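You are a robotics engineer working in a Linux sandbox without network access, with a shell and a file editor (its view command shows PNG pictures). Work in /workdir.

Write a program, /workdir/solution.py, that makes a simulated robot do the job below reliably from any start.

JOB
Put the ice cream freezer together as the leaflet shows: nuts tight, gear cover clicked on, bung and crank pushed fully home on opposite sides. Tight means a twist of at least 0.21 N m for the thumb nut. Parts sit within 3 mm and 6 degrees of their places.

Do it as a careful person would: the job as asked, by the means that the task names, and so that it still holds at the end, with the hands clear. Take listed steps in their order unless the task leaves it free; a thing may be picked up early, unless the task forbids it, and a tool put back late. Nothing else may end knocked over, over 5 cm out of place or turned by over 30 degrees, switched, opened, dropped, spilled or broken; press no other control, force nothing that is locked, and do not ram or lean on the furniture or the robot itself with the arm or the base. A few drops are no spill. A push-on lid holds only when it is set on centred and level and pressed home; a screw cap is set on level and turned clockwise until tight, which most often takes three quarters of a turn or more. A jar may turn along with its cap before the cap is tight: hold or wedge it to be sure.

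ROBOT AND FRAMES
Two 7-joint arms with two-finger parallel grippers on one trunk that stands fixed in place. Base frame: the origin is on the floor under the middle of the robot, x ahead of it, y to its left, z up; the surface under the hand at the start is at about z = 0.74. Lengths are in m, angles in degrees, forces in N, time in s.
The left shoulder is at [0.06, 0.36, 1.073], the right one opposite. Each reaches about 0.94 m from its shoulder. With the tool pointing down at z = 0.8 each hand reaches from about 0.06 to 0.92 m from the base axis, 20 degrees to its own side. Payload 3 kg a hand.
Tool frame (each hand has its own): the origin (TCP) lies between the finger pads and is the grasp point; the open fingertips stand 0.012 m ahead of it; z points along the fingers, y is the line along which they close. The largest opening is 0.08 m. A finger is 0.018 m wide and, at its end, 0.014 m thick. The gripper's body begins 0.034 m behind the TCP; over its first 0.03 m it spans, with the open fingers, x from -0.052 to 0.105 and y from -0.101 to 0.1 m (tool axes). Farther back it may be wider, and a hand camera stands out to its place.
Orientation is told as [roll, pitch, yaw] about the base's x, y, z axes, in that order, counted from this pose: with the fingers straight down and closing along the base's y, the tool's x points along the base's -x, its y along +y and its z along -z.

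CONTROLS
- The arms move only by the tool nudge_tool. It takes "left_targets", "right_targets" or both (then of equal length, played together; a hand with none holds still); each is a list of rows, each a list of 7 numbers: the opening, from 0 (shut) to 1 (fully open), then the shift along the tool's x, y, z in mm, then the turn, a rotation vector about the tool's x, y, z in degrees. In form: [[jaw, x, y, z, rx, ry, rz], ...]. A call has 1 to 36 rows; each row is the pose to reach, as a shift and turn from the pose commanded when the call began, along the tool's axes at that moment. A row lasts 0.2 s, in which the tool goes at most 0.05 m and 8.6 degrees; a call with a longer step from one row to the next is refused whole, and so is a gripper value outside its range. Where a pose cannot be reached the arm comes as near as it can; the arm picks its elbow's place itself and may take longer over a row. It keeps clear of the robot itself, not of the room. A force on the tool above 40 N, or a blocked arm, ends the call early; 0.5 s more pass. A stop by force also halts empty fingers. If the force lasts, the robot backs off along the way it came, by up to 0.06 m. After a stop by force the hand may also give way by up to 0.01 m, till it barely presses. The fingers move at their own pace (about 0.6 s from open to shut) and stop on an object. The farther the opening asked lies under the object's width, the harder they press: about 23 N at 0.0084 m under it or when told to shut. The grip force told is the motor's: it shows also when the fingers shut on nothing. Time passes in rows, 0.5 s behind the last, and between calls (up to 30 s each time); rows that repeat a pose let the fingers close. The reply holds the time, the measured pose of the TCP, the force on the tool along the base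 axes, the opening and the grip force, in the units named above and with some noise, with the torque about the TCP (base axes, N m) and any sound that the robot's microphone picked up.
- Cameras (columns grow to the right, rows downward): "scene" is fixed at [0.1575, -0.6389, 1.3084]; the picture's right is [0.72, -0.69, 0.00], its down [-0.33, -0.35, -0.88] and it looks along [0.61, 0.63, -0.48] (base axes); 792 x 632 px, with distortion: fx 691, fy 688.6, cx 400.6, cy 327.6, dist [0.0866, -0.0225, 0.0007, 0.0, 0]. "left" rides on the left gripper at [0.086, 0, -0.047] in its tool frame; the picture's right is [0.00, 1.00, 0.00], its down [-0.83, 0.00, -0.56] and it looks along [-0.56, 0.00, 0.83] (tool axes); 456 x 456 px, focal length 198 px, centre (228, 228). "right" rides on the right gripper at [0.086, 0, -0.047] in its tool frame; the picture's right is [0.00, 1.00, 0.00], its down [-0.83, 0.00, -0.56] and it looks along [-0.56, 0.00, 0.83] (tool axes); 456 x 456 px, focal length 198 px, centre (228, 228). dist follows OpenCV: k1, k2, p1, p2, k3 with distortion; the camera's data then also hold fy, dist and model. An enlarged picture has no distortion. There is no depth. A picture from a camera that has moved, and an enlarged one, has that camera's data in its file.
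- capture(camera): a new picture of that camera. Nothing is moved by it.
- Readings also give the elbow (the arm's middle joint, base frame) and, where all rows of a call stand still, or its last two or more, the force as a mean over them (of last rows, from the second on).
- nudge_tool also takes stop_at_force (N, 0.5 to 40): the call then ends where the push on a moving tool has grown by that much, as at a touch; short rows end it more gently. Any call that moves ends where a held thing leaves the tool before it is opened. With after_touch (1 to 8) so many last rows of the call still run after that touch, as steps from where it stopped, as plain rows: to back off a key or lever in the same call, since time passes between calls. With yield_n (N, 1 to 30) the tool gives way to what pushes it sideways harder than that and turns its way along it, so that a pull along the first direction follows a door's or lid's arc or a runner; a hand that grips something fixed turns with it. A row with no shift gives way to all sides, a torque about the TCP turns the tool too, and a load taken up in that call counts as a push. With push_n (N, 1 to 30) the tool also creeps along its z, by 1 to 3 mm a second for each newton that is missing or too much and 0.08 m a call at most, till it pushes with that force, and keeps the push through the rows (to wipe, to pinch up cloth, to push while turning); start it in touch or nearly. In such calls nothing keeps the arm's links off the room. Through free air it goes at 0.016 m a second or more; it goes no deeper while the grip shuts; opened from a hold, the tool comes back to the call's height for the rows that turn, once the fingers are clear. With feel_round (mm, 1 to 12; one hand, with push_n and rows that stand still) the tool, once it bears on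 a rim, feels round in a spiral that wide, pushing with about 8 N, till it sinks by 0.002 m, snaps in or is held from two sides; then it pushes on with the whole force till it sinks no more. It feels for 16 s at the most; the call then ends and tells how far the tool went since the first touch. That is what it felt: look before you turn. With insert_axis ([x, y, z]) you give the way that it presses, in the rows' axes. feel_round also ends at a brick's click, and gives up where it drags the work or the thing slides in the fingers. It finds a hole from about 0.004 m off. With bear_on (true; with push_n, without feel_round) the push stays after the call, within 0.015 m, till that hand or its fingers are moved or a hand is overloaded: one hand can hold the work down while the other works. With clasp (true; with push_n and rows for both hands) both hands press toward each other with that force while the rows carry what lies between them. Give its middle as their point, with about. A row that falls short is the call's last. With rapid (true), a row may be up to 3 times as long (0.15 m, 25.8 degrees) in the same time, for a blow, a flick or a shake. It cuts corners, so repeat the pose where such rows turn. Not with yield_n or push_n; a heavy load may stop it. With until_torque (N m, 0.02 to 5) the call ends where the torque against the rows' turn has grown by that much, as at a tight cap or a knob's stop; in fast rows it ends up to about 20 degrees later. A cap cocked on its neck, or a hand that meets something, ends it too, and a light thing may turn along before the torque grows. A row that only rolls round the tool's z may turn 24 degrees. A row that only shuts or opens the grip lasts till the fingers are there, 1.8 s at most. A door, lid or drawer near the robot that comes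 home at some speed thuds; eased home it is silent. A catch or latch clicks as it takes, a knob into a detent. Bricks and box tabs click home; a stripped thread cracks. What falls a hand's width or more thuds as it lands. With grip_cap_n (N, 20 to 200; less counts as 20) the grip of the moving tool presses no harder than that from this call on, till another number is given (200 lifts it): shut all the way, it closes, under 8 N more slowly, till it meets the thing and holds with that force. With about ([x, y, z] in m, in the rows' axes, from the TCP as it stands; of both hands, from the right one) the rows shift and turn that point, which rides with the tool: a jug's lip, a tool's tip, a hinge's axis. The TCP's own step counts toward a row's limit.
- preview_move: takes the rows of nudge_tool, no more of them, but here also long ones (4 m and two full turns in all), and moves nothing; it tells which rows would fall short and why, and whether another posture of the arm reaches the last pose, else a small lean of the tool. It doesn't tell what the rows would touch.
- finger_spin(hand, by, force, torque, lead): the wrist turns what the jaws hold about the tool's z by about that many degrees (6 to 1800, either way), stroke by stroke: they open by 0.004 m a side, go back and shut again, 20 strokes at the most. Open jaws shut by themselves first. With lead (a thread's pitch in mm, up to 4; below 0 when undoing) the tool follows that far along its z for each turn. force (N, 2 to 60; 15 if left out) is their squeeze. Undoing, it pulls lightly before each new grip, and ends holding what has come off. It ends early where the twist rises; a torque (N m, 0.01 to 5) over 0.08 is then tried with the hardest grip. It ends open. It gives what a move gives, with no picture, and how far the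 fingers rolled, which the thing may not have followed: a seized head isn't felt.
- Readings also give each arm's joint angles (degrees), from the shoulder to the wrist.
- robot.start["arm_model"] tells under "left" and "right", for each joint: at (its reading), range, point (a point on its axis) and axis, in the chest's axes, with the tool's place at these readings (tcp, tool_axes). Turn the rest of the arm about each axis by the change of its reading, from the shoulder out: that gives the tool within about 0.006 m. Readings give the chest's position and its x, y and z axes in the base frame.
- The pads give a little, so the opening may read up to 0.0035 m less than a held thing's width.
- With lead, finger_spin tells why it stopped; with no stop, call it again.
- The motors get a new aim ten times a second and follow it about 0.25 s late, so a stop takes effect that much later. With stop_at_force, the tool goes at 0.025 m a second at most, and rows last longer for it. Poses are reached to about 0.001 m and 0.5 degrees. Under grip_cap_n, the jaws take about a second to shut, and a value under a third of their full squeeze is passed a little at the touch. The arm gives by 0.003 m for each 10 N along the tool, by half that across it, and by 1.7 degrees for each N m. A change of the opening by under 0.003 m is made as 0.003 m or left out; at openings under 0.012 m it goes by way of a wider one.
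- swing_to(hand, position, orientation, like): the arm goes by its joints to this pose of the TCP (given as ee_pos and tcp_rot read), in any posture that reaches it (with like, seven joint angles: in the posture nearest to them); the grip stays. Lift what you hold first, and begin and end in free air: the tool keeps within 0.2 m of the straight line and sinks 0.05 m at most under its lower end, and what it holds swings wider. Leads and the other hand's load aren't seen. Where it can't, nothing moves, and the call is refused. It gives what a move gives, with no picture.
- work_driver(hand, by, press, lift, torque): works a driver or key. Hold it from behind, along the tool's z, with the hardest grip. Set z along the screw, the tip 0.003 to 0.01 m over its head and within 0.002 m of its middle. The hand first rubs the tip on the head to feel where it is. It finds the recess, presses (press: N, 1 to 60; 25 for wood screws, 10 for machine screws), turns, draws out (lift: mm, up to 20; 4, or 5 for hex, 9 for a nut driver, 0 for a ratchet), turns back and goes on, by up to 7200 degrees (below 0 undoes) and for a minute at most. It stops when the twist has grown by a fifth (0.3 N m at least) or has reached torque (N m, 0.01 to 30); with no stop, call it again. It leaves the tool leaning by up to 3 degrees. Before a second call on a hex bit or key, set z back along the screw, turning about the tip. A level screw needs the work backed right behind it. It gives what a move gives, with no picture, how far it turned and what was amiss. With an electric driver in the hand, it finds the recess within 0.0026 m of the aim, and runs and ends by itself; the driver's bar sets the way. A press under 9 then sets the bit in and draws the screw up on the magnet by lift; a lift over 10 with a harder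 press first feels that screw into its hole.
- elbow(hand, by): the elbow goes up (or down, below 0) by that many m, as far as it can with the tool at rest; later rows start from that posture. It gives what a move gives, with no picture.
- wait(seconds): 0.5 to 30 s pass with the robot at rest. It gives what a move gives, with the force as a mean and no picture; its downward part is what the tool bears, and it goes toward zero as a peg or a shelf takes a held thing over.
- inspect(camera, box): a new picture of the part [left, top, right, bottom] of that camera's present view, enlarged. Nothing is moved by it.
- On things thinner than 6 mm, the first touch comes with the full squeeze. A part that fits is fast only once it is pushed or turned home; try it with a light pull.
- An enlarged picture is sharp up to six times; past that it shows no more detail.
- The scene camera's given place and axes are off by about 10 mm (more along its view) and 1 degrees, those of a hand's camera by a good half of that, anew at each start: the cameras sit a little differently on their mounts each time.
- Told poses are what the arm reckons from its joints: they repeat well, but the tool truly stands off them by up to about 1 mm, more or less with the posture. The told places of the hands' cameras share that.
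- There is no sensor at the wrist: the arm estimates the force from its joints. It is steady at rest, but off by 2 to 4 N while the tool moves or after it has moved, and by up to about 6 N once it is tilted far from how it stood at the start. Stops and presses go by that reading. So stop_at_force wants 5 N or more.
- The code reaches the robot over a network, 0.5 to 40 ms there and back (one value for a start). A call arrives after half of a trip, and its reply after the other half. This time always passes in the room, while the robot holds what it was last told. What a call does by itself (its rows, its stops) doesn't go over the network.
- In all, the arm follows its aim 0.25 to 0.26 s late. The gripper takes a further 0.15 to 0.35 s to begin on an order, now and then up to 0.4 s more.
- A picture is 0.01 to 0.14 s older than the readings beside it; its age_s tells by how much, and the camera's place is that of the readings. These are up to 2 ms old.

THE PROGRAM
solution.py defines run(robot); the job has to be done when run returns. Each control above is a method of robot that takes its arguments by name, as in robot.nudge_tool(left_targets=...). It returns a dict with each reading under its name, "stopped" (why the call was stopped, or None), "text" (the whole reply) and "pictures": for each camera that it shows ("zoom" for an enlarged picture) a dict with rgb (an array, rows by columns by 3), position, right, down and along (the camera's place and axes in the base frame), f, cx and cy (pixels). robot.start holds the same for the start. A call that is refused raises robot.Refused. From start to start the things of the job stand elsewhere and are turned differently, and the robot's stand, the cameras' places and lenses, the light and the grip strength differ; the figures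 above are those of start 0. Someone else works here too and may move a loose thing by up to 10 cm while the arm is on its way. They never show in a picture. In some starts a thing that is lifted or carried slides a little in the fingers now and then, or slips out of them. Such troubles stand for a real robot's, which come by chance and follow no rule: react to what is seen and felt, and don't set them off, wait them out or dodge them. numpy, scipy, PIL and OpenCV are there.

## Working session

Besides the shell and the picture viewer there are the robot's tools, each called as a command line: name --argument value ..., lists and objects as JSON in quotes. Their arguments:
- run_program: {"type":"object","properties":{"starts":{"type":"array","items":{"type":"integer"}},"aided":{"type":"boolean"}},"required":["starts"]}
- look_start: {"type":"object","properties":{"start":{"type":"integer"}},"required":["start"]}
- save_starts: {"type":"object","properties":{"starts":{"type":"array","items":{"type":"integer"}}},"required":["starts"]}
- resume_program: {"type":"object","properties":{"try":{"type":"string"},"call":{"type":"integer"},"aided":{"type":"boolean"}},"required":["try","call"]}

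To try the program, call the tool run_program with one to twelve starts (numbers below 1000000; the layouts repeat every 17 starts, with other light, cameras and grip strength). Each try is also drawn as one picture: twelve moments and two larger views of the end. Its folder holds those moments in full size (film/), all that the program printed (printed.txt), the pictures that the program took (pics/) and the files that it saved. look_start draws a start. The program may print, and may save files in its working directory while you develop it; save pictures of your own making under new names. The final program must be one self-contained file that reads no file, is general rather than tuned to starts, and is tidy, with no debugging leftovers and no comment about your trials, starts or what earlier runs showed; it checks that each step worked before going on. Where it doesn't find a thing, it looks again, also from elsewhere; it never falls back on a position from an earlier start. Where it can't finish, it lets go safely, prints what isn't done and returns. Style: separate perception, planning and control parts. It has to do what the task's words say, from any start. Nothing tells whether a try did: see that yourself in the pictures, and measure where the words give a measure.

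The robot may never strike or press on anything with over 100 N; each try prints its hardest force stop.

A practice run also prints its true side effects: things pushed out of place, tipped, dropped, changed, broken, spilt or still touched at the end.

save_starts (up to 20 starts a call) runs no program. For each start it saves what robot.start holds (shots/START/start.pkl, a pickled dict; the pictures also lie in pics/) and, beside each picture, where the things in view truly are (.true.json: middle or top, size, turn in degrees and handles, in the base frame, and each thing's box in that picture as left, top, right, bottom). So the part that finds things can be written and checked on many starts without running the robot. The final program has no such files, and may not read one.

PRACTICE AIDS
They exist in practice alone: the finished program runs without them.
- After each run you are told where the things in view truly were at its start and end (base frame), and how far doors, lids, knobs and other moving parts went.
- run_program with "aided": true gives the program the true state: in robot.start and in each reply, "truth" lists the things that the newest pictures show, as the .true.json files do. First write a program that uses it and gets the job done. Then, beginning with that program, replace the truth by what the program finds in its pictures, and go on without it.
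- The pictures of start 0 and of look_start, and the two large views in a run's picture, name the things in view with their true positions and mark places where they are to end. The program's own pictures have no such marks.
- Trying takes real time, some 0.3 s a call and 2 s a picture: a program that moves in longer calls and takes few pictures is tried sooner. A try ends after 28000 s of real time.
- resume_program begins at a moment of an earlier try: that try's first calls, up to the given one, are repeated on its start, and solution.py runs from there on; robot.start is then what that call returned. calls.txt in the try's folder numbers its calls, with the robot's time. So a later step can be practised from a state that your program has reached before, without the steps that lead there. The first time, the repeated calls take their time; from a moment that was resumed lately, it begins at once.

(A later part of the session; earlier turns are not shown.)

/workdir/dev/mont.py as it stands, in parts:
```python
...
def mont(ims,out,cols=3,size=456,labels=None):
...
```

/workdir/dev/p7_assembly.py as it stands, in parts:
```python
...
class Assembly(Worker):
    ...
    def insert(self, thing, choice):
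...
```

```bash
cd /workdir; sed -n 2261,2775p solution.py
```

```text
@dataclass
class Brace:
    """Poses on the tub in which the open fingers of one hand take up a sideways push."""

    side: str
    tools: list
    opening: float


@dataclass
class Place:
    """Where a part goes, in the tub's frame, and how it gets there.

    It is lined up with its guide at the given distances from its seat, has surely gone in once it
    is nearer than engaged, and is let go no nearer than release.
    """

    position: tuple
    guide: str
    distances: tuple
    engaged: float
    release: float = -3 * MM
    way: np.ndarray = field(default_factory=lambda: -Z)
    station: np.ndarray = field(default_factory=lambda: BUILD_STATION)
    brace: Brace = None

    @property
    def pose(self):
        return pose(np.array(self.position) * MM)

    @property
    def sides(self):
        return [side for side in SIDES if not self.brace or side != self.brace.side]


AT_WALL = Brace("right", [tool_pose((0.096, 0, 0.155), 0, tilt) for tilt in (10, 0, -8)], 0.06)
AT_HUB = Brace("left", [tool_pose((-0.046, 0, 0.195), 0, tilt) for tilt in (-12, -20)], 0.03)
PLACES = {
    "bung": Place((-SPOUT_END, 0, SPOUT_HEIGHT - 10), "tub", (0.035, 0.023), 0.007,
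                  way=X, station=BUNG_STATION, brace=AT_WALL),
    "can": Place((0, 0, 14), "tub", (0.17,), 0.005),
    "dasher": Place((0, 0, 18), "can", (0.16,), 0.004),
    "lid": Place((0, 0, 146), "dasher", (0.076,), 0.008, 0.004),
    "frame": Place((0, 0, FRAME_SEAT), "tub", (0.045, 0.026), 0.004),
    "first nut": Place((0, STUD_SPAN, FRAME_SEAT + FRAME_PLATE), "first stud", (0.034, 0.02), 0.008),
    "second nut": Place((0, -STUD_SPAN, FRAME_SEAT + FRAME_PLATE), "second stud", (0.034, 0.02), 0.008),
    "gear": Place((0, 0, FRAME_SEAT + FRAME_PLATE), "dasher", (0.064,), 0.005, 0.001),
    "cover": Place((0, 0, FRAME_SEAT + 17), "frame", (0.03,), 0.006),
    "crank": Place((SOCKET_END, 0, FRAME_SEAT + SOCKET_HEIGHT), "frame", (0.056, 0.044), 0.021, 0.016,
                   way=-X, brace=AT_HUB),
}
ORDER = list(PLACES)


def turns_of(thing):
    """The turns about its axis that leave the part as it was."""
    return [turn(Z, angle) for angle in np.arange(0, 360, thing.period or 15)]


class Fitting:
    """Plans how a part gets from the table to its seat."""

    def __init__(self, thing, seat, surroundings):
        place = PLACES[thing.name]
        back = -seat[:3, :3] @ place.way
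        self.thing, self.grasps = thing, [grasp for grasp in usual_grasps(thing) if not grasp.makeshift]
        self.planner = GraspPlanner(self.grasps, surroundings, place.sides)
        self.goals = [moved(seat, back * max(place.release + 2 * MM, 0)) @ spin for spin in turns_of(thing)]
        self.approach = back * place.distances[0]

    def choose(self, start):
        return self.planner.choose(start, self.goals, self.approach)

    def from_table(self):
        """The way from where the part lies. The dasher cannot be stood up on the table, so it changes hands on its way."""
        thing = self.thing
        if not (thing.kind == "dasher" and thing.tumbled):
            return self.choose(thing.pose)
        return plan_handover(thing.pose, grasps_for(thing), self.grasps, self.planner.surroundings,
                             lambda planner: planner.choose(None, self.goals, self.approach))


class Assembly(Worker):
    """Puts the freezer together."""

    def __init__(self, robot):
        super().__init__(robot)
        self.to_do = list(ORDER)

    def build(self):
        self.persist(self.survey, tries=3)
        first, second = self.scene["first nut"], self.scene["second nut"]
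        if first.known and second.known and first.position[1] > second.position[1]:
            first.local, second.local = second.local, first.local
        while self.to_do:
            self.rig.clicks = 0
            self.persist(self.fit, self.scene[self.to_do[0]])
            self.to_do.pop(0)

    def fit(self, thing):
        place = PLACES[thing.name]
        self.find_lost()
        self.stand_up(self.scene["can"])
        if thing.kind == "gear" and not self.engaged(thing):
            self.square_dasher()
        choice = None if self.engaged(thing) else self.plan(thing)
        if place.brace:
            self.brace(place)
        if choice:
            self.insert(thing, choice)
        self.secure(thing)
        if place.brace:
            self.stop_bracing(place)
        self.verify(thing)

    # Where the parts belong

    def seat_of(self, thing):
        """The part's pose once it is fitted, as its guide stands."""
        place = PLACES[thing.name]
        guide, seat = self.scene[place.guide], self.tub.pose @ place.pose
        if guide.kind == "stud":
            return moved(seat, (guide.position - seat[:3, 3]) * (1, 1, 0))
        if guide is self.tub:
            return seat
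        spin = heading(guide.local) if guide.period else 0
        return self.tub.pose @ flat(*guide.local[:2, 3], 0, spin) @ place.pose

    def way_in(self, thing):
        return self.tub.pose[:3, :3] @ PLACES[thing.name].way

    def short(self, thing):
        """How far the part is from its seat, along its way in."""
        return float((self.seat_of(thing)[:3, 3] - thing.position) @ self.way_in(thing))

    def aside(self, thing):
        """How far the part is from its way in."""
        return float(np.linalg.norm(np.cross(self.seat_of(thing)[:3, 3] - thing.position, self.way_in(thing))))

    def engaged(self, thing):
        return thing.carrier is self.tub and self.short(thing) < PLACES[thing.name].engaged and self.aside(thing) < 3.5 * MM

    # Getting ready

    def find_lost(self):
        for thing in self.scene.things.values():
            if not thing.known and not self.fell_into_place(thing):
                self.search(thing)

    def fell_into_place(self, thing):
        if thing.name != self.to_do[0] or thing not in self.last_seen:
            return False
        seat = self.seat_of(thing)
        if np.linalg.norm(np.cross((self.last_seen[thing] - seat)[:3, 3], self.way_in(thing))) > 0.04:
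            return False
        thing.put(seat, self.tub)
        if not self.review(thing):
            thing.put(None)
        return thing.known

    def solids(self, but, station):
        """The parts, but these, as they would stand with the tub at that station."""
        there = station @ inverse(self.tub.pose)
        return [(other.shape, there @ other.pose if self.tub in (other, other.carrier) else other.pose)
                for other in self.scene.known(but)]

    def foresee(self, thing):
        """The part's fitting as it will be in its turn, with the tub at its station."""
        place, before = PLACES[thing.name], [self.scene[name] for name in ORDER[:ORDER.index(thing.name)]]
        fitted = [(other.shape, place.station @ PLACES[other.name].pose) for other in before]
        return Fitting(thing, place.station @ place.pose, Surroundings(fitted + self.solids([thing, *before], place.station)))

    def tub_track(self, radius, stations):
        """Points on the table that lie within this radius of the tub's way to these stations."""
        stations = [self.tub.pose] + stations
        way = [self.tub.pose] + [where for a, b in zip(stations, stations[1:]) for where in sweep(a, b, 0.02, 180)]
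        circle = np.array([turn(Z, angle)[:3, 0] for angle in range(0, 360, 6)])
        return np.vstack([where[:3, 3] + share * radius * circle for where in way for share in (0.3, 0.65, 1)])

    def loose(self):
        """The parts that still lie on the table."""
        return [self.scene[name] for name in self.to_do if self.scene[name].known and self.scene[name].carrier is None]

    def in_tubs_way(self, station):
        track = cKDTree(self.tub_track(0.09, [station])[:, :2])
        return [thing for thing in self.loose() if track.query(thing.outline[:, :2])[0].min() < 0.008]

    def places_for(self, thing, rest, wanted_room):
        track = self.tub_track(0.12, [PLACES[name].station for name in self.to_do[:2]])
        return free_places(thing, rest, np.vstack([self.surroundings([thing]).points, track]), wanted_room)

    def best_place(self, thing, planner, start, other_choice=None):
        """The way to a free place from which the part can be fitted in its turn, and where it hinders none before it."""
        fitting = self.foresee(thing)
        if not planner.grasps or not fitting.choose(None):
            return None
        sooner = [self.foresee(other).choose(other.pose) for other in self.loose()[:self.loose().index(thing)]]
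        options = []
        for place in self.places_for(thing, thing.rest, 0.05)[::3]:
            goals = [thing.lying(*place, thing.yaw + angle) for angle in range(0, 360, 30)]
            for group in ([goal] for goal in goals) if thing.period else [goals]:
                if other_choice and other_choice.blocked_by(thing.shape, group[0]):
                    continue
                if (later := fitting.choose(group[0])) and (now := planner.choose(start, group)):
                    hindered = sum(choice.blocked_by(thing.shape, now.goal) for choice in sooner if choice)
                    options.append((later.cost + now.cost + 3 * hindered + 8 * detour(thing, place), now))
            if len(options) > (24 if thing.period else 8):
                break
        return min(options, key=lambda option: option[0])[1] if options else None

    def way_aside(self, thing, around, other_choice=None):
        """The way to a better place and into the part's usual rest, through both hands if need be; None if there is none."""
        if thing.kind == "dasher":
            return None
        grasps = grasps_for(thing)
        planner = GraspPlanner([grasp for grasp in grasps if lowest(thing.lying(0, 0, 0) @ grasp.tool, grasp.opening) > 0], around)
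        choice = planner.access(thing.pose) and self.best_place(thing, planner, thing.pose, other_choice)
        if choice or not thing.tumbled:
            return choice
        return plan_handover(thing.pose, grasps, usual_grasps(thing), around,
                             lambda taker: self.best_place(thing, taker, None, other_choice))

    def set_aside(self, thing, other_choice=None):
        """Moves a part to a better place; tells whether that was possible."""
        if choice := self.way_aside(thing, self.surroundings([thing]), other_choice):
            self.set_down(self.pick_up(thing, choice), choice.goal)
        return bool(choice)

    def stand_up(self, can):
        """Stands the can up if it has fallen over, after dragging it to where a hand gets at its rim."""
        for _ in range(6):
            if not can.tumbled or self.set_aside(can):
                return
            if choice := plan_drag(can, self.surroundings([can])):
                self.drag(can, choice)
            elif not self.make_room(can, lambda around: plan_drag(can, around)):
                break
        self.lose(can)
        raise Trouble("the can could not be stood up")

    def lay_open(self, thing, choose):
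        """Moves a tumbled part, lying as it does, to an open place where a choice can be made; tells whether it was moved."""
        start, rest, around = thing.pose, moved(thing.pose, -TABLE * Z), self.surroundings([thing])
        planner = GraspPlanner(grasps_for(thing) if thing.tumbled else [], around)
        ways = (planner.choose(start, [thing.lying(*place, yaw, rest)])
                for place in self.places_for(thing, rest, 0.15)[::8] for yaw in range(0, 360, 60))
        for choice in itertools.islice(filter(None, ways), 12):
            thing.put(choice.goal)
            serves = choose(around)
            thing.put(start)
            if serves:
                self.set_down(self.pick_up(thing, choice), choice.goal)
                return True
        return False

    def make_room(self, thing, choose):
        """Moves the neighbours without which a choice can be made; tells whether any was moved."""
        neighbours = sorted(set(self.loose()) - {thing}, key=lambda other: np.linalg.norm(other.spot - thing.spot))
        for group in [[other] for other in neighbours] + [neighbours]:
            if choice := choose(self.surroundings([thing, *group])):
                leaning = thing.tumbled and self.scene.touches_another(thing)
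                if any(self.set_aside(other, choice) for other in group if choice.blocked_by(other.shape, other.pose)):
                    if leaning:
                        self.lose(thing)
                        self.search(thing)
                    return True
        return False

    def shove_tub(self, thing):
        """Slides the tub away from a part that lies too near it; tells whether that was possible."""
        away = (self.tub.position - thing.spot) * (1, 1, 0)
        for distance, angle in itertools.product((0.05, 0.09, 0.13), (0, 35, -35, 70, -70)):
            goal = moved(self.tub.pose, distance * apply(turn(Z, angle), unit(away)))
            if 0.63 < goal[0, 3] < 0.8 and set(self.in_tubs_way(goal)) <= {thing}:
                planner = GraspPlanner(grasps_for(thing), Surroundings(self.solids([thing], goal)))
                if planner.access(thing.pose):
                    self.slide_tub(goal)
                    return True
        return False

    def bring_tub(self, station):
        """Clears the tub's way and its station, and slides it there."""
        for name in self.to_do[:2]:
            for thing in self.in_tubs_way(PLACES[name].station):
                self.set_aside(thing)
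        for thing in self.loose():
            if not self.foresee(thing).choose(thing.pose):
                self.set_aside(thing)
        self.slide_tub(station)

    def plan(self, thing):
        """The hand and the grasp for fitting the part, after moving what has to be moved."""
        def fitting(around):
            return Fitting(thing, self.seat_of(thing), around)

        def access(around):
            return GraspPlanner(grasps_for(thing), around).access(thing.pose)

        def any_way(around):
            return fitting(around).from_table() or self.way_aside(thing, around)

        def move_it():
            return self.set_aside(thing) or self.lay_open(thing, any_way)

        station = PLACES[thing.name].station
        for _ in range(5):
            distance, angle = apart(self.tub.pose, station)
            if distance > 0.03 or angle > 15:
                self.bring_tub(station)
            around = self.surroundings([thing])
            if choice := fitting(around).from_table():
                return choice
            if not fitting(around).choose(None):
                helped = self.make_room(thing, lambda others: fitting(others).choose(None))
            elif not access(around):
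                helped = self.make_room(thing, access) or (self.shove_tub(thing) and move_it())
            else:
                helped = move_it() or self.make_room(thing, any_way)
            if not helped:
                self.bring_tub(station)
        self.lose(thing)
        raise Trouble(f"no grasp serves for the {thing.name}")

    # Putting in

    def see_tub(self, views, reach=24 * MM):
        if not self.scene.track_tub(views, reach):
            raise self.lose(self.tub)

    def brace(self, place):
        """Sets open fingers against the far side, so that the tub cannot slide away under a push."""
        brace, tub = place.brace, self.tub
        tools = [tub.pose @ moved(tool @ turn(Z, flip), 6 * MM * place.way) for tool in brace.tools for flip in (180, 0)]
        around = self.surroundings()
        hold = inverse(tub.pose) @ min(tools, key=lambda tool: tool_cost(brace.side, [tool], brace.opening, around))
        hand = self.reach([moved(tub.pose @ hold, 0.05 * Z)], brace.opening, [brace.side])
        self.see_tub(self.look(hand, tub.outline))
        if hand.move(tub.pose @ hold, stop_at_force=10):
            raise Trouble("the bracing hand met something")
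        hand.move(tub.pose @ moved(hold, -9 * MM * place.way), step=0.002, stop_at_force=6)
        self.see_tub(self.look(hand, tub.outline), 8 * MM)
        self.bracing = hand

    def stop_bracing(self, place):
        hand, self.bracing = self.bracing, None
        hand.shift_by(8 * MM * self.tub.pose[:3, :3] @ place.way)
        hand.shift_by(0.07 * Z)

    def sight(self, hand, thing):
        """Measures the tub, the part's guide and the part in the hand in the same pictures."""
        guide, way = self.scene[PLACES[thing.name].guide], self.way_in(thing)
        ahead = thing.outline + way * min(self.short(thing), 0.04)
        views = self.look(hand, self.tub.outline, np.vstack([thing.outline, ahead]))
        self.check_load(hand, views)
        if self.bracing:
            self.scene.track_tub(views, 0)
        else:
            self.see_tub(views, 8 * MM)
        if guide is not self.tub:
            self.scene.track_fitted(guide, views)

    def aim(self, thing, spin, distance):
        """The tool pose that holds the part this far short of its seat."""
        return moved(self.seat_of(thing) @ spin, -distance * self.way_in(thing)) @ inverse(thing.local)

    def line_up(self, hand, thing, spin):
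        """Comes nearer in stages, at each measuring anew till the part has stayed put in the fingers."""
        for distance in PLACES[thing.name].distances:
            hand.move(self.aim(thing, spin, distance), step=0.006, stop_at_force=10)
            for _ in range(3):
                before = thing.local
                self.sight(hand, thing)
                slid, swung = apart(before, thing.local)
                if hand.move(self.aim(thing, spin, distance), step=0.006, angle=2, stop_at_force=10):
                    raise Trouble(f"the {thing.name} met something on its way")
                if slid < 3 * MM and swung < 3:
                    break
            else:
                raise Trouble(f"the {thing.name} keeps sliding in the fingers")

    def push_in(self, hand, thing, spin):
        """Pushes the part toward its seat, stirring it where it catches; tells whether it went in."""
        place = PLACES[thing.name]
        if self.short(thing) > 0.05:
            hand.move(self.aim(thing, spin, 0.028), step=0.008, stop_at_force=10)
        for radius in (0, 1.3 * MM, 2.4 * MM):
            if radius:
                hand.stir(self.way_in(thing), radius)
            hand.move(self.aim(thing, spin, place.release), step=1.5 * MM, stop_at_force=PUSH)
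            if self.short(thing) < place.engaged:
                return True
        return False

    def back_out(self, hand, thing):
        hand.shift_by(min(self.short(thing) - PLACES[thing.name].distances[0], 0) * self.way_in(thing), step=0.006)

    def insert(self, thing, choice):
        spin = pose(axes=(inverse(self.seat_of(thing)) @ choice.goal)[:3, :3])
        hand = self.pick_up(thing, choice)
        self.carry(hand, self.aim(thing, spin, PLACES[thing.name].distances[0]))
        for _ in range(3):
            self.line_up(hand, thing, spin)
            if self.push_in(hand, thing, spin):
                away = -self.way_in(thing) if thing.kind == "bung" else None
                self.let_go(hand, choice.grasp.width + 0.014, self.tub, away, 0.04)
                return
            self.back_out(hand, thing)
        raise Trouble(f"the {thing.name} does not go in")

    # Making fast

    def secure(self, thing):
        if thing.kind == "nut":
            self.tighten(thing)
        elif thing.kind == "lid":
            self.press_home(thing, (0, 0, 28), [0], 0.016)
        elif thing.kind == "cover":
            self.press_home(thing, (0, 0, 41.5), [0, -15], 0.0)
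            if not self.rig.clicks:
                raise Trouble("the cover did not click")
        elif thing.kind == "bung":
            self.press_home(thing, (-18, 0, 10), [38], 0.0)
        elif thing.kind == "crank":
            self.press_home(thing, (26, 0, 0), [8], 0.0)

    def press_home(self, thing, point, pitches, gap):
        """Pushes the part along its way in with the fingertips, at this point of it (mm)."""
        place, way, point = PLACES[thing.name], self.way_in(thing), apply(thing.pose, np.array(point) * MM)
        yaws = [heading(pose(axes=np.c_[-way, Y, Z]))] if place.brace else range(0, 360, 15)
        tools = [tool_pose(point - 0.024 * way, yaw, pitch) @ turn(Z, flip) for yaw in yaws for pitch in pitches for flip in (0, 180)]
        hand = self.reach(tools, gap + 0.014, place.sides)
        hand.set_jaws(gap)
        pressed = hand.press(point, way, PRESS)
        hand.set_jaws(0.04)
        thing.put(pose(self.seat_of(thing)[:3, 3], thing.pose[:3, :3]), self.tub)
        if not pressed:
            raise Trouble(f"the {thing.name} could not be pressed home")

    def see_nut(self, hand, nut):
        if not self.scene.track_fitted(nut, self.look(hand, nut.outline), -Z):
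            raise self.lose(nut)
        return nut.position

    def tighten(self, nut):
        """Turns the nut down its stud, stroke by stroke, till the fingers feel it hold."""
        hand = self.reach([tool_pose(nut.position + 0.04 * Z, yaw) for yaw in range(0, 360, 15)], NUT_OPENING)
        hand.roll(30 - hand.wound, NUT_OPENING)
        seen = self.see_nut(hand, nut)
        hand.roll(-180, NUT_OPENING)
        middle = (seen + self.see_nut(hand, nut)) / 2
        if hand.move(pose(middle + 0.016 * Z, upright(hand.pose)[:3, :3]), step=0.004, stop_at_force=10):
            raise Trouble(f"the hand met the {nut.name}")
        for _ in range(12):
            hand.roll(-NUT_STROKE / 2 - hand.wound, NUT_OPENING)
            hand.roll(15, NUT_OPENING)
            hand.set_jaws(0.0)
            if (gap := hand.gap) < 0.02:
                raise self.lose(nut)
            stopped = hand.roll(NUT_STROKE - 15, 0.0, lead=NUT_PITCH, until_torque=TIGHT)
            if (stopped or abs(hand.gap - gap) > 0.4 * MM) and self.holds_fast(hand):
                nut.put(moved(nut.pose, -self.short(nut) * Z), self.tub)
                self.let_go(hand, 0.04)
                return
        raise Trouble(f"the {nut.name} does not get tight")

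    @staticmethod
    def holds_fast(hand):
        """Turns on slowly; tells whether the nut stands still, so that its corners force the jaws apart."""
        if hand.wound > NUT_STROKE / 2 - 65:
            hand.roll(-90, NUT_OPENING)
        gaps = []
        for _ in range(10):
            hand.roll(7, 0.0, step=3.5)
            gaps.append(hand.gap)
            if gaps[-1] > min(gaps) + 0.9 * MM:
                return True
        return False

    def square_dasher(self):
        """Shuts the jaws on the dasher's square, which turns it back in line with the tub."""
        dasher = self.scene["dasher"]
        dasher.put(self.tub.pose @ flat(*dasher.local[:3, 3], 90 * round(heading(dasher.local) / 90)), self.tub)
        hand = self.reach([tool_pose(apply(dasher.pose, 0.21 * Z), heading(dasher.pose) + angle) for angle in range(0, 360, 90)], 0.022)
        if hand.shift_by(-0.022 * Z, step=0.004, stop_at_force=10) or not hand.take_hold(7 * MM):
            raise Trouble("the dasher could not be turned in line")
        self.let_go(hand, 0.022)

    # Checking

    def review(self, thing):
        """Looks at a part on the tub with an empty hand; tells whether it shows there."""
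        top = np.r_[thing.position[:2], thing.outline[:, 2].max()]
        hand = self.vantage(top, (0.17, 0.23))
        views = self.look(hand, self.tub.outline, thing.outline[thing.outline[:, 2] > top[2] - 0.05])
        self.see_tub(views)
        return self.scene.track_fitted(thing, views, self.way_in(thing))

    def verify(self, thing):
        if not self.review(thing):
            raise self.lose(thing)
        if self.short(thing) > 2.5 * MM or not self.engaged(thing):
            raise Trouble(f"the {thing.name} is not home")
        thing.landmark = thing.kind == "frame"


def run(robot):
    job = Assembly(robot)
    try:
        job.build()
    except Trouble as trouble:
        print(f"Stopped: {trouble}. Not done: {', '.join(job.to_do)}.")
    else:
        print("The freezer is put together.")
    finally:
        job.withdraw()
```

```bash
cd /workdir/dev; cat > /tmp/around.py <<'E'
import sys,glob; sys.path.insert(0,'/workdir/dev')
from PIL import Image,ImageDraw; from mont import mont
def around(s,call,nb,na,out):
    fs=sorted(glob.glob(f'/workdir/runs/061_start{s}/pics/*.png'),key=lambda f:int(f.split('/')[-1].split('_')[0]))
    n=lambda f:int(f.split('/')[-1].split('_')[0])
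    sel=[f for f in fs if n(f)<call][-nb:]+[f for f in fs if n(f)>=call][:na]
    ims=[]
    for f in sel:
        im=Image.open(f).convert('RGB').resize((400,400)); ImageDraw.Draw(im).text((3,3),f'{s} '+f.split('/')[-1],fill=(255,255,0)); ims.append(im)
    return ims
A=around(117,138,3,5,0)+around(118,528,3,5,0)
mont(A,'/tmp/a.png',4,400)
mont(around(119,187,3,5,0)+around(120,31,3,5,0),'/tmp/b.png',4,400)
mont(around(122,54,3,5,0)+around(125,441,3,5,0),'/tmp/c.png',4,400)
mont(around(126,227,3,5,0)+around(126,250,3,5,0),'/tmp/d.png',4,400)
E
python3 /tmp/around.py; cd ../runs; for p in 117:138 118:528 119:187 120:31 122:54 125:441 126:227 126:250; do s=${p%:*}; c=${p#*:}; echo == $p; sed -n "$((c-12)),$((c+1))p" 061_start$s/calls.txt | awk '{printf "%s:%s:%s  ",$1,$2,$4}'; echo; done; ls 061_start124/film
```

```text
== 117:138
126:274.7:nudge_tool  127:277.8:nudge_tool  128:284.7:nudge_tool  129:284.8:inspect  130:285.8:nudge_tool  131:287.4:nudge_tool  132:288.3:nudge_tool  133:289.6:nudge_tool  134:290.7:nudge_tool  135:291.9:nudge_tool  136:291.9:inspect  137:293.1:nudge_tool  138:294.7:wait  139:295.8:nudge_tool  
== 118:528
516:932.2:nudge_tool  517:933.2:elbow  518:935.8:nudge_tool  519:949.5:nudge_tool  520:949.6:inspect  521:950.6:nudge_tool  522:952.2:nudge_tool  523:953.0:nudge_tool  524:954.4:nudge_tool  525:955.7:nudge_tool  526:956.7:nudge_tool  527:957.8:nudge_tool  528:959.3:wait  529:960.7:nudge_tool  
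== 119:187
175:356.9:inspect  176:358.8:elbow  177:359.8:nudge_tool  178:370.3:nudge_tool  179:370.3:inspect  180:371.3:nudge_tool  181:372.9:nudge_tool  182:373.8:nudge_tool  183:375.5:nudge_tool  184:377.0:nudge_tool  185:378.0:nudge_tool  186:379.1:nudge_tool  187:380.6:wait  188:381.9:nudge_tool  
== 120:31
19:23.2:capture  20:23.2:inspect  21:54.5:nudge_tool  22:63.1:nudge_tool  23:63.1:inspect  24:64.1:nudge_tool  25:65.7:nudge_tool  26:66.5:nudge_tool  27:68.0:nudge_tool  28:69.5:nudge_tool  29:70.4:nudge_tool  30:71.5:nudge_tool  31:73.0:wait  32:74.1:nudge_tool  
== 122:54
42:105.5:nudge_tool  43:106.5:elbow  44:108.7:nudge_tool  45:124.0:nudge_tool  46:124.0:inspect  47:125.0:nudge_tool  48:126.6:nudge_tool  49:127.4:nudge_tool  50:129.0:nudge_tool  51:130.5:nudge_tool  52:131.4:nudge_tool  53:132.5:nudge_tool  54:134.1:wait  55:135.4:nudge_tool  
== 125:441
429:791.3:nudge_tool  430:792.3:elbow  431:809.8:nudge_tool  432:809.8:inspect  433:810.8:nudge_tool  434:812.4:nudge_tool  435:813.2:nudge_tool  436:814.7:nudge_tool  437:815.8:nudge_tool  438:816.9:nudge_tool  439:816.9:inspect  440:818.3:nudge_tool  441:819.8:wait  442:821.1:nudge_tool  
== 126:227
215:416.9:nudge_tool  216:416.9:inspect  217:417.0:inspect  218:419.9:nudge_tool  219:430.7:nudge_tool  220:430.7:inspect  221:431.9:nudge_tool  222:433.5:nudge_tool  223:434.3:nudge_tool  224:435.8:nudge_tool  225:437.0:nudge_tool  226:438.1:nudge_tool  227:439.7:wait  228:440.8:nudge_tool  
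== 126:250
238:460.4:nudge_tool  239:460.5:inspect  240:466.4:nudge_tool  241:466.4:inspect  242:467.4:nudge_tool  243:469.0:nudge_tool  244:469.8:nudge_tool  245:471.2:nudge_tool  246:472.3:nudge_tool  247:473.4:nudge_tool  248:473.5:inspect  249:475.6:nudge_tool  250:477.2:wait  251:478.5:nudge_tool  
00_0s.png
01_24s.png
02_79s.png
03_138s.png
04_195s.png
05_249s.png
06_317s.png
07_398s.png
08_514s.png
09_682s.png
10_843s.png
11_1012s.png
```

View /tmp/a.png

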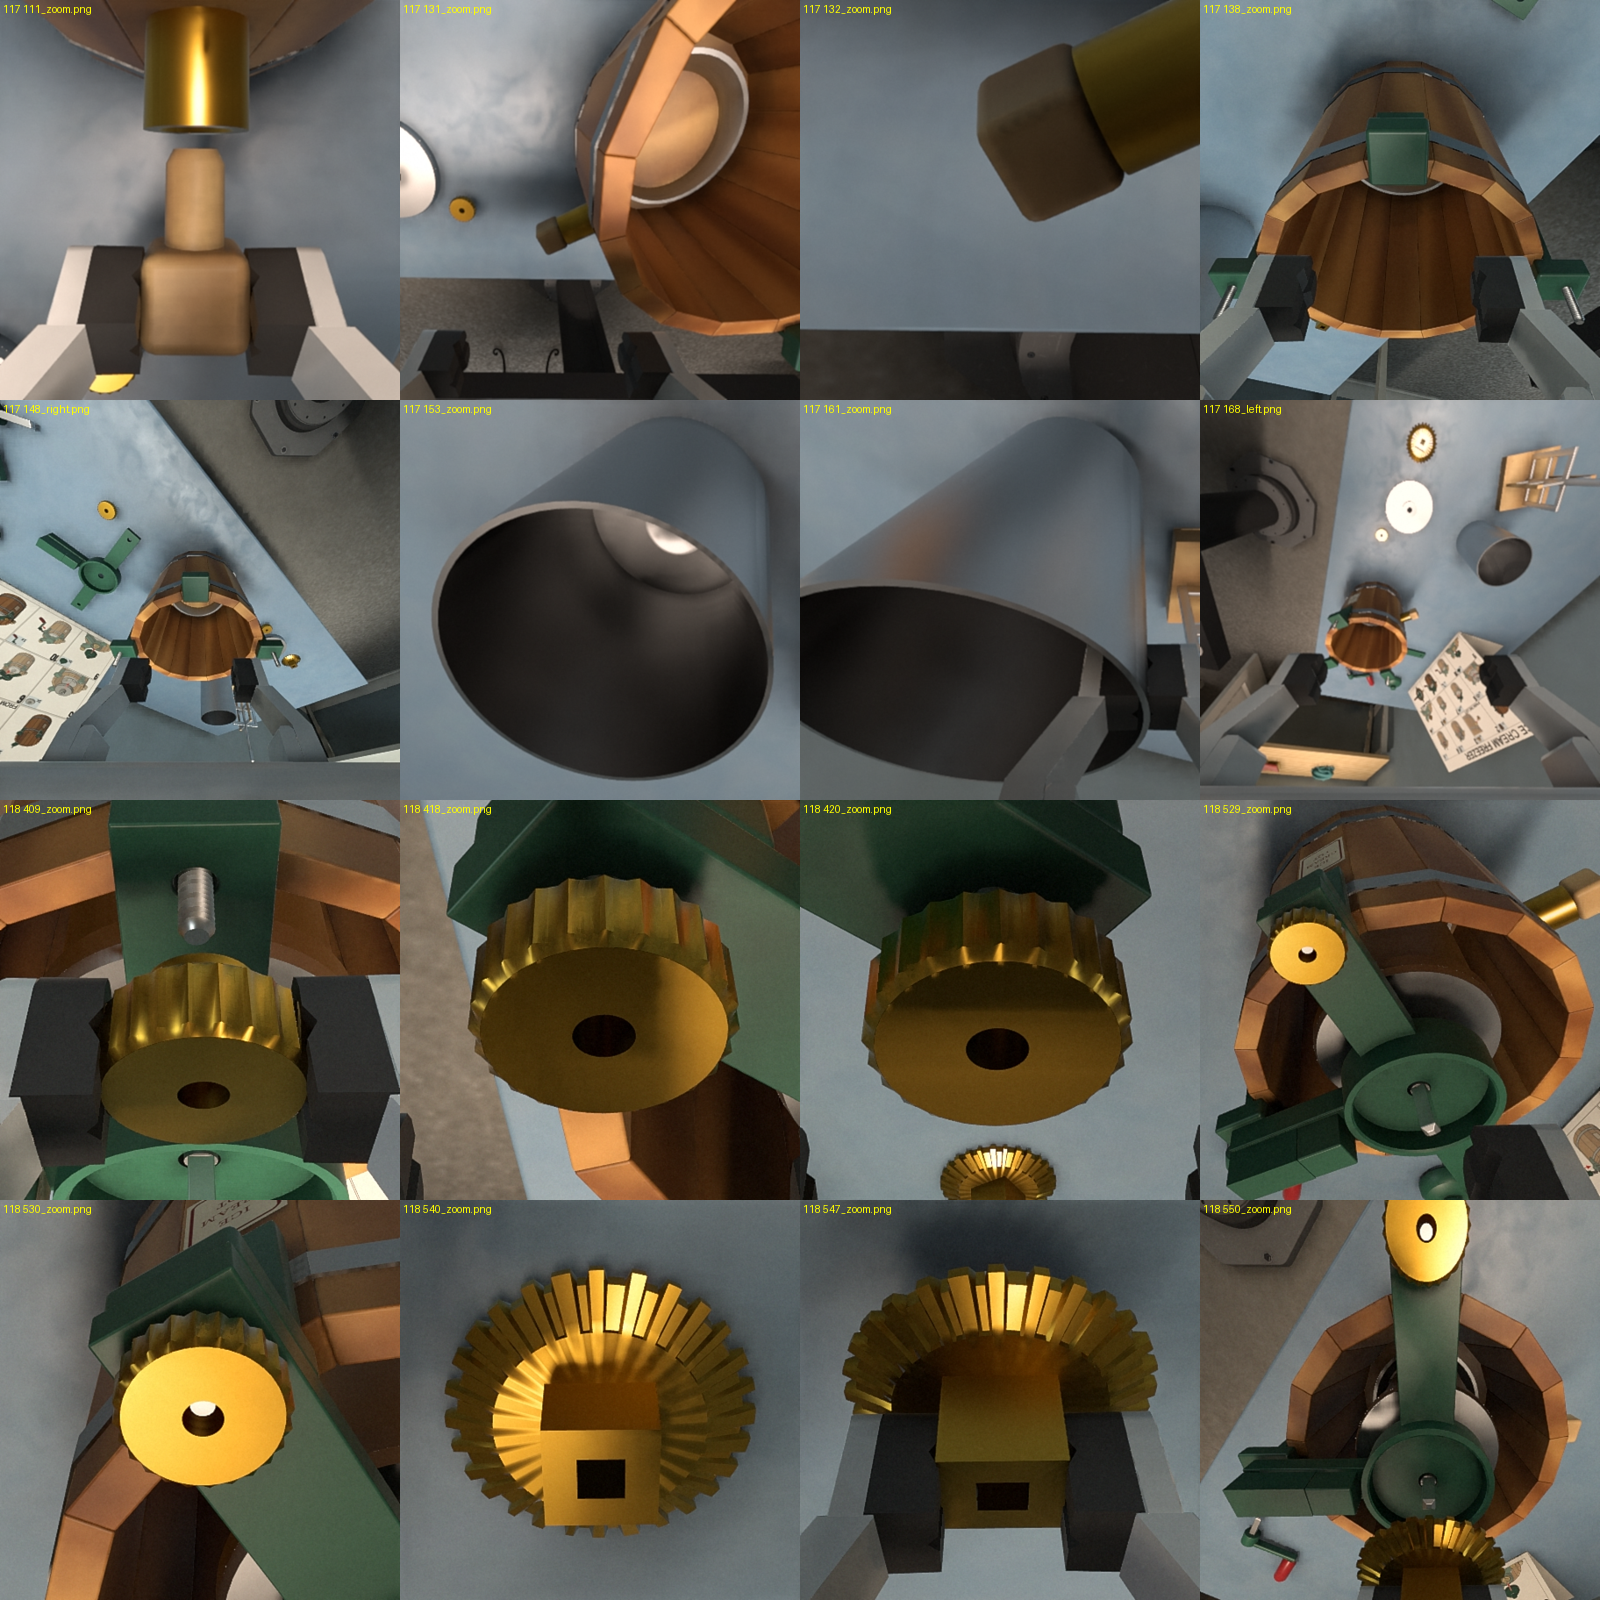

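```bash
cd /workdir/dev; cat > /tmp/around.py <<'E'
import sys,glob; sys.path.insert(0,'/workdir/dev')
from PIL import Image,ImageDraw; from mont import mont
def around(s,call,nb,na):
    n=lambda f:int(f.split('/')[-1].split('_')[0])
    fs=[f for f in sorted(glob.glob(f'/workdir/runs/061_start{s}/pics/*.png'),key=n) if n(f)>0]
    calls=[int(l.split()[0]) for l in open(f'/workdir/runs/061_start{s}/calls.txt') if l.split()[-1] in('capture','inspect')]
    print(s,len(fs),len(calls))
    P=list(zip(calls,fs))
    sel=[p for p in P if p[0]<call][-nb:]+[p for p in P if p[0]>=call][:na]
    ims=[]
    for c,f in sel:
        im=Image.open(f).convert('RGB').resize((400,400)); ImageDraw.Draw(im).text((3,3),f'{s} call {c} '+('before' if c<call else 'after'),fill=(255,255,0)); ims.append(im)
    return ims
mont(around(117,138,2,6)+around(118,528,2,6),'/tmp/a.png',4,400)
mont(around(119,187,2,6)+around(120,31,2,6),'/tmp/b.png',4,400)
mont(around(122,54,2,6)+around(125,441,2,6),'/tmp/c.png',4,400)
mont(around(126,227,2,6)+around(126,250,2,6),'/tmp/d.png',4,400)
E
python3 /tmp/around.py
```

```text
117 104 104
118 105 105
119 105 105
120 105 105
122 108 108
125 111 111
126 110 110
126 110 110
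```

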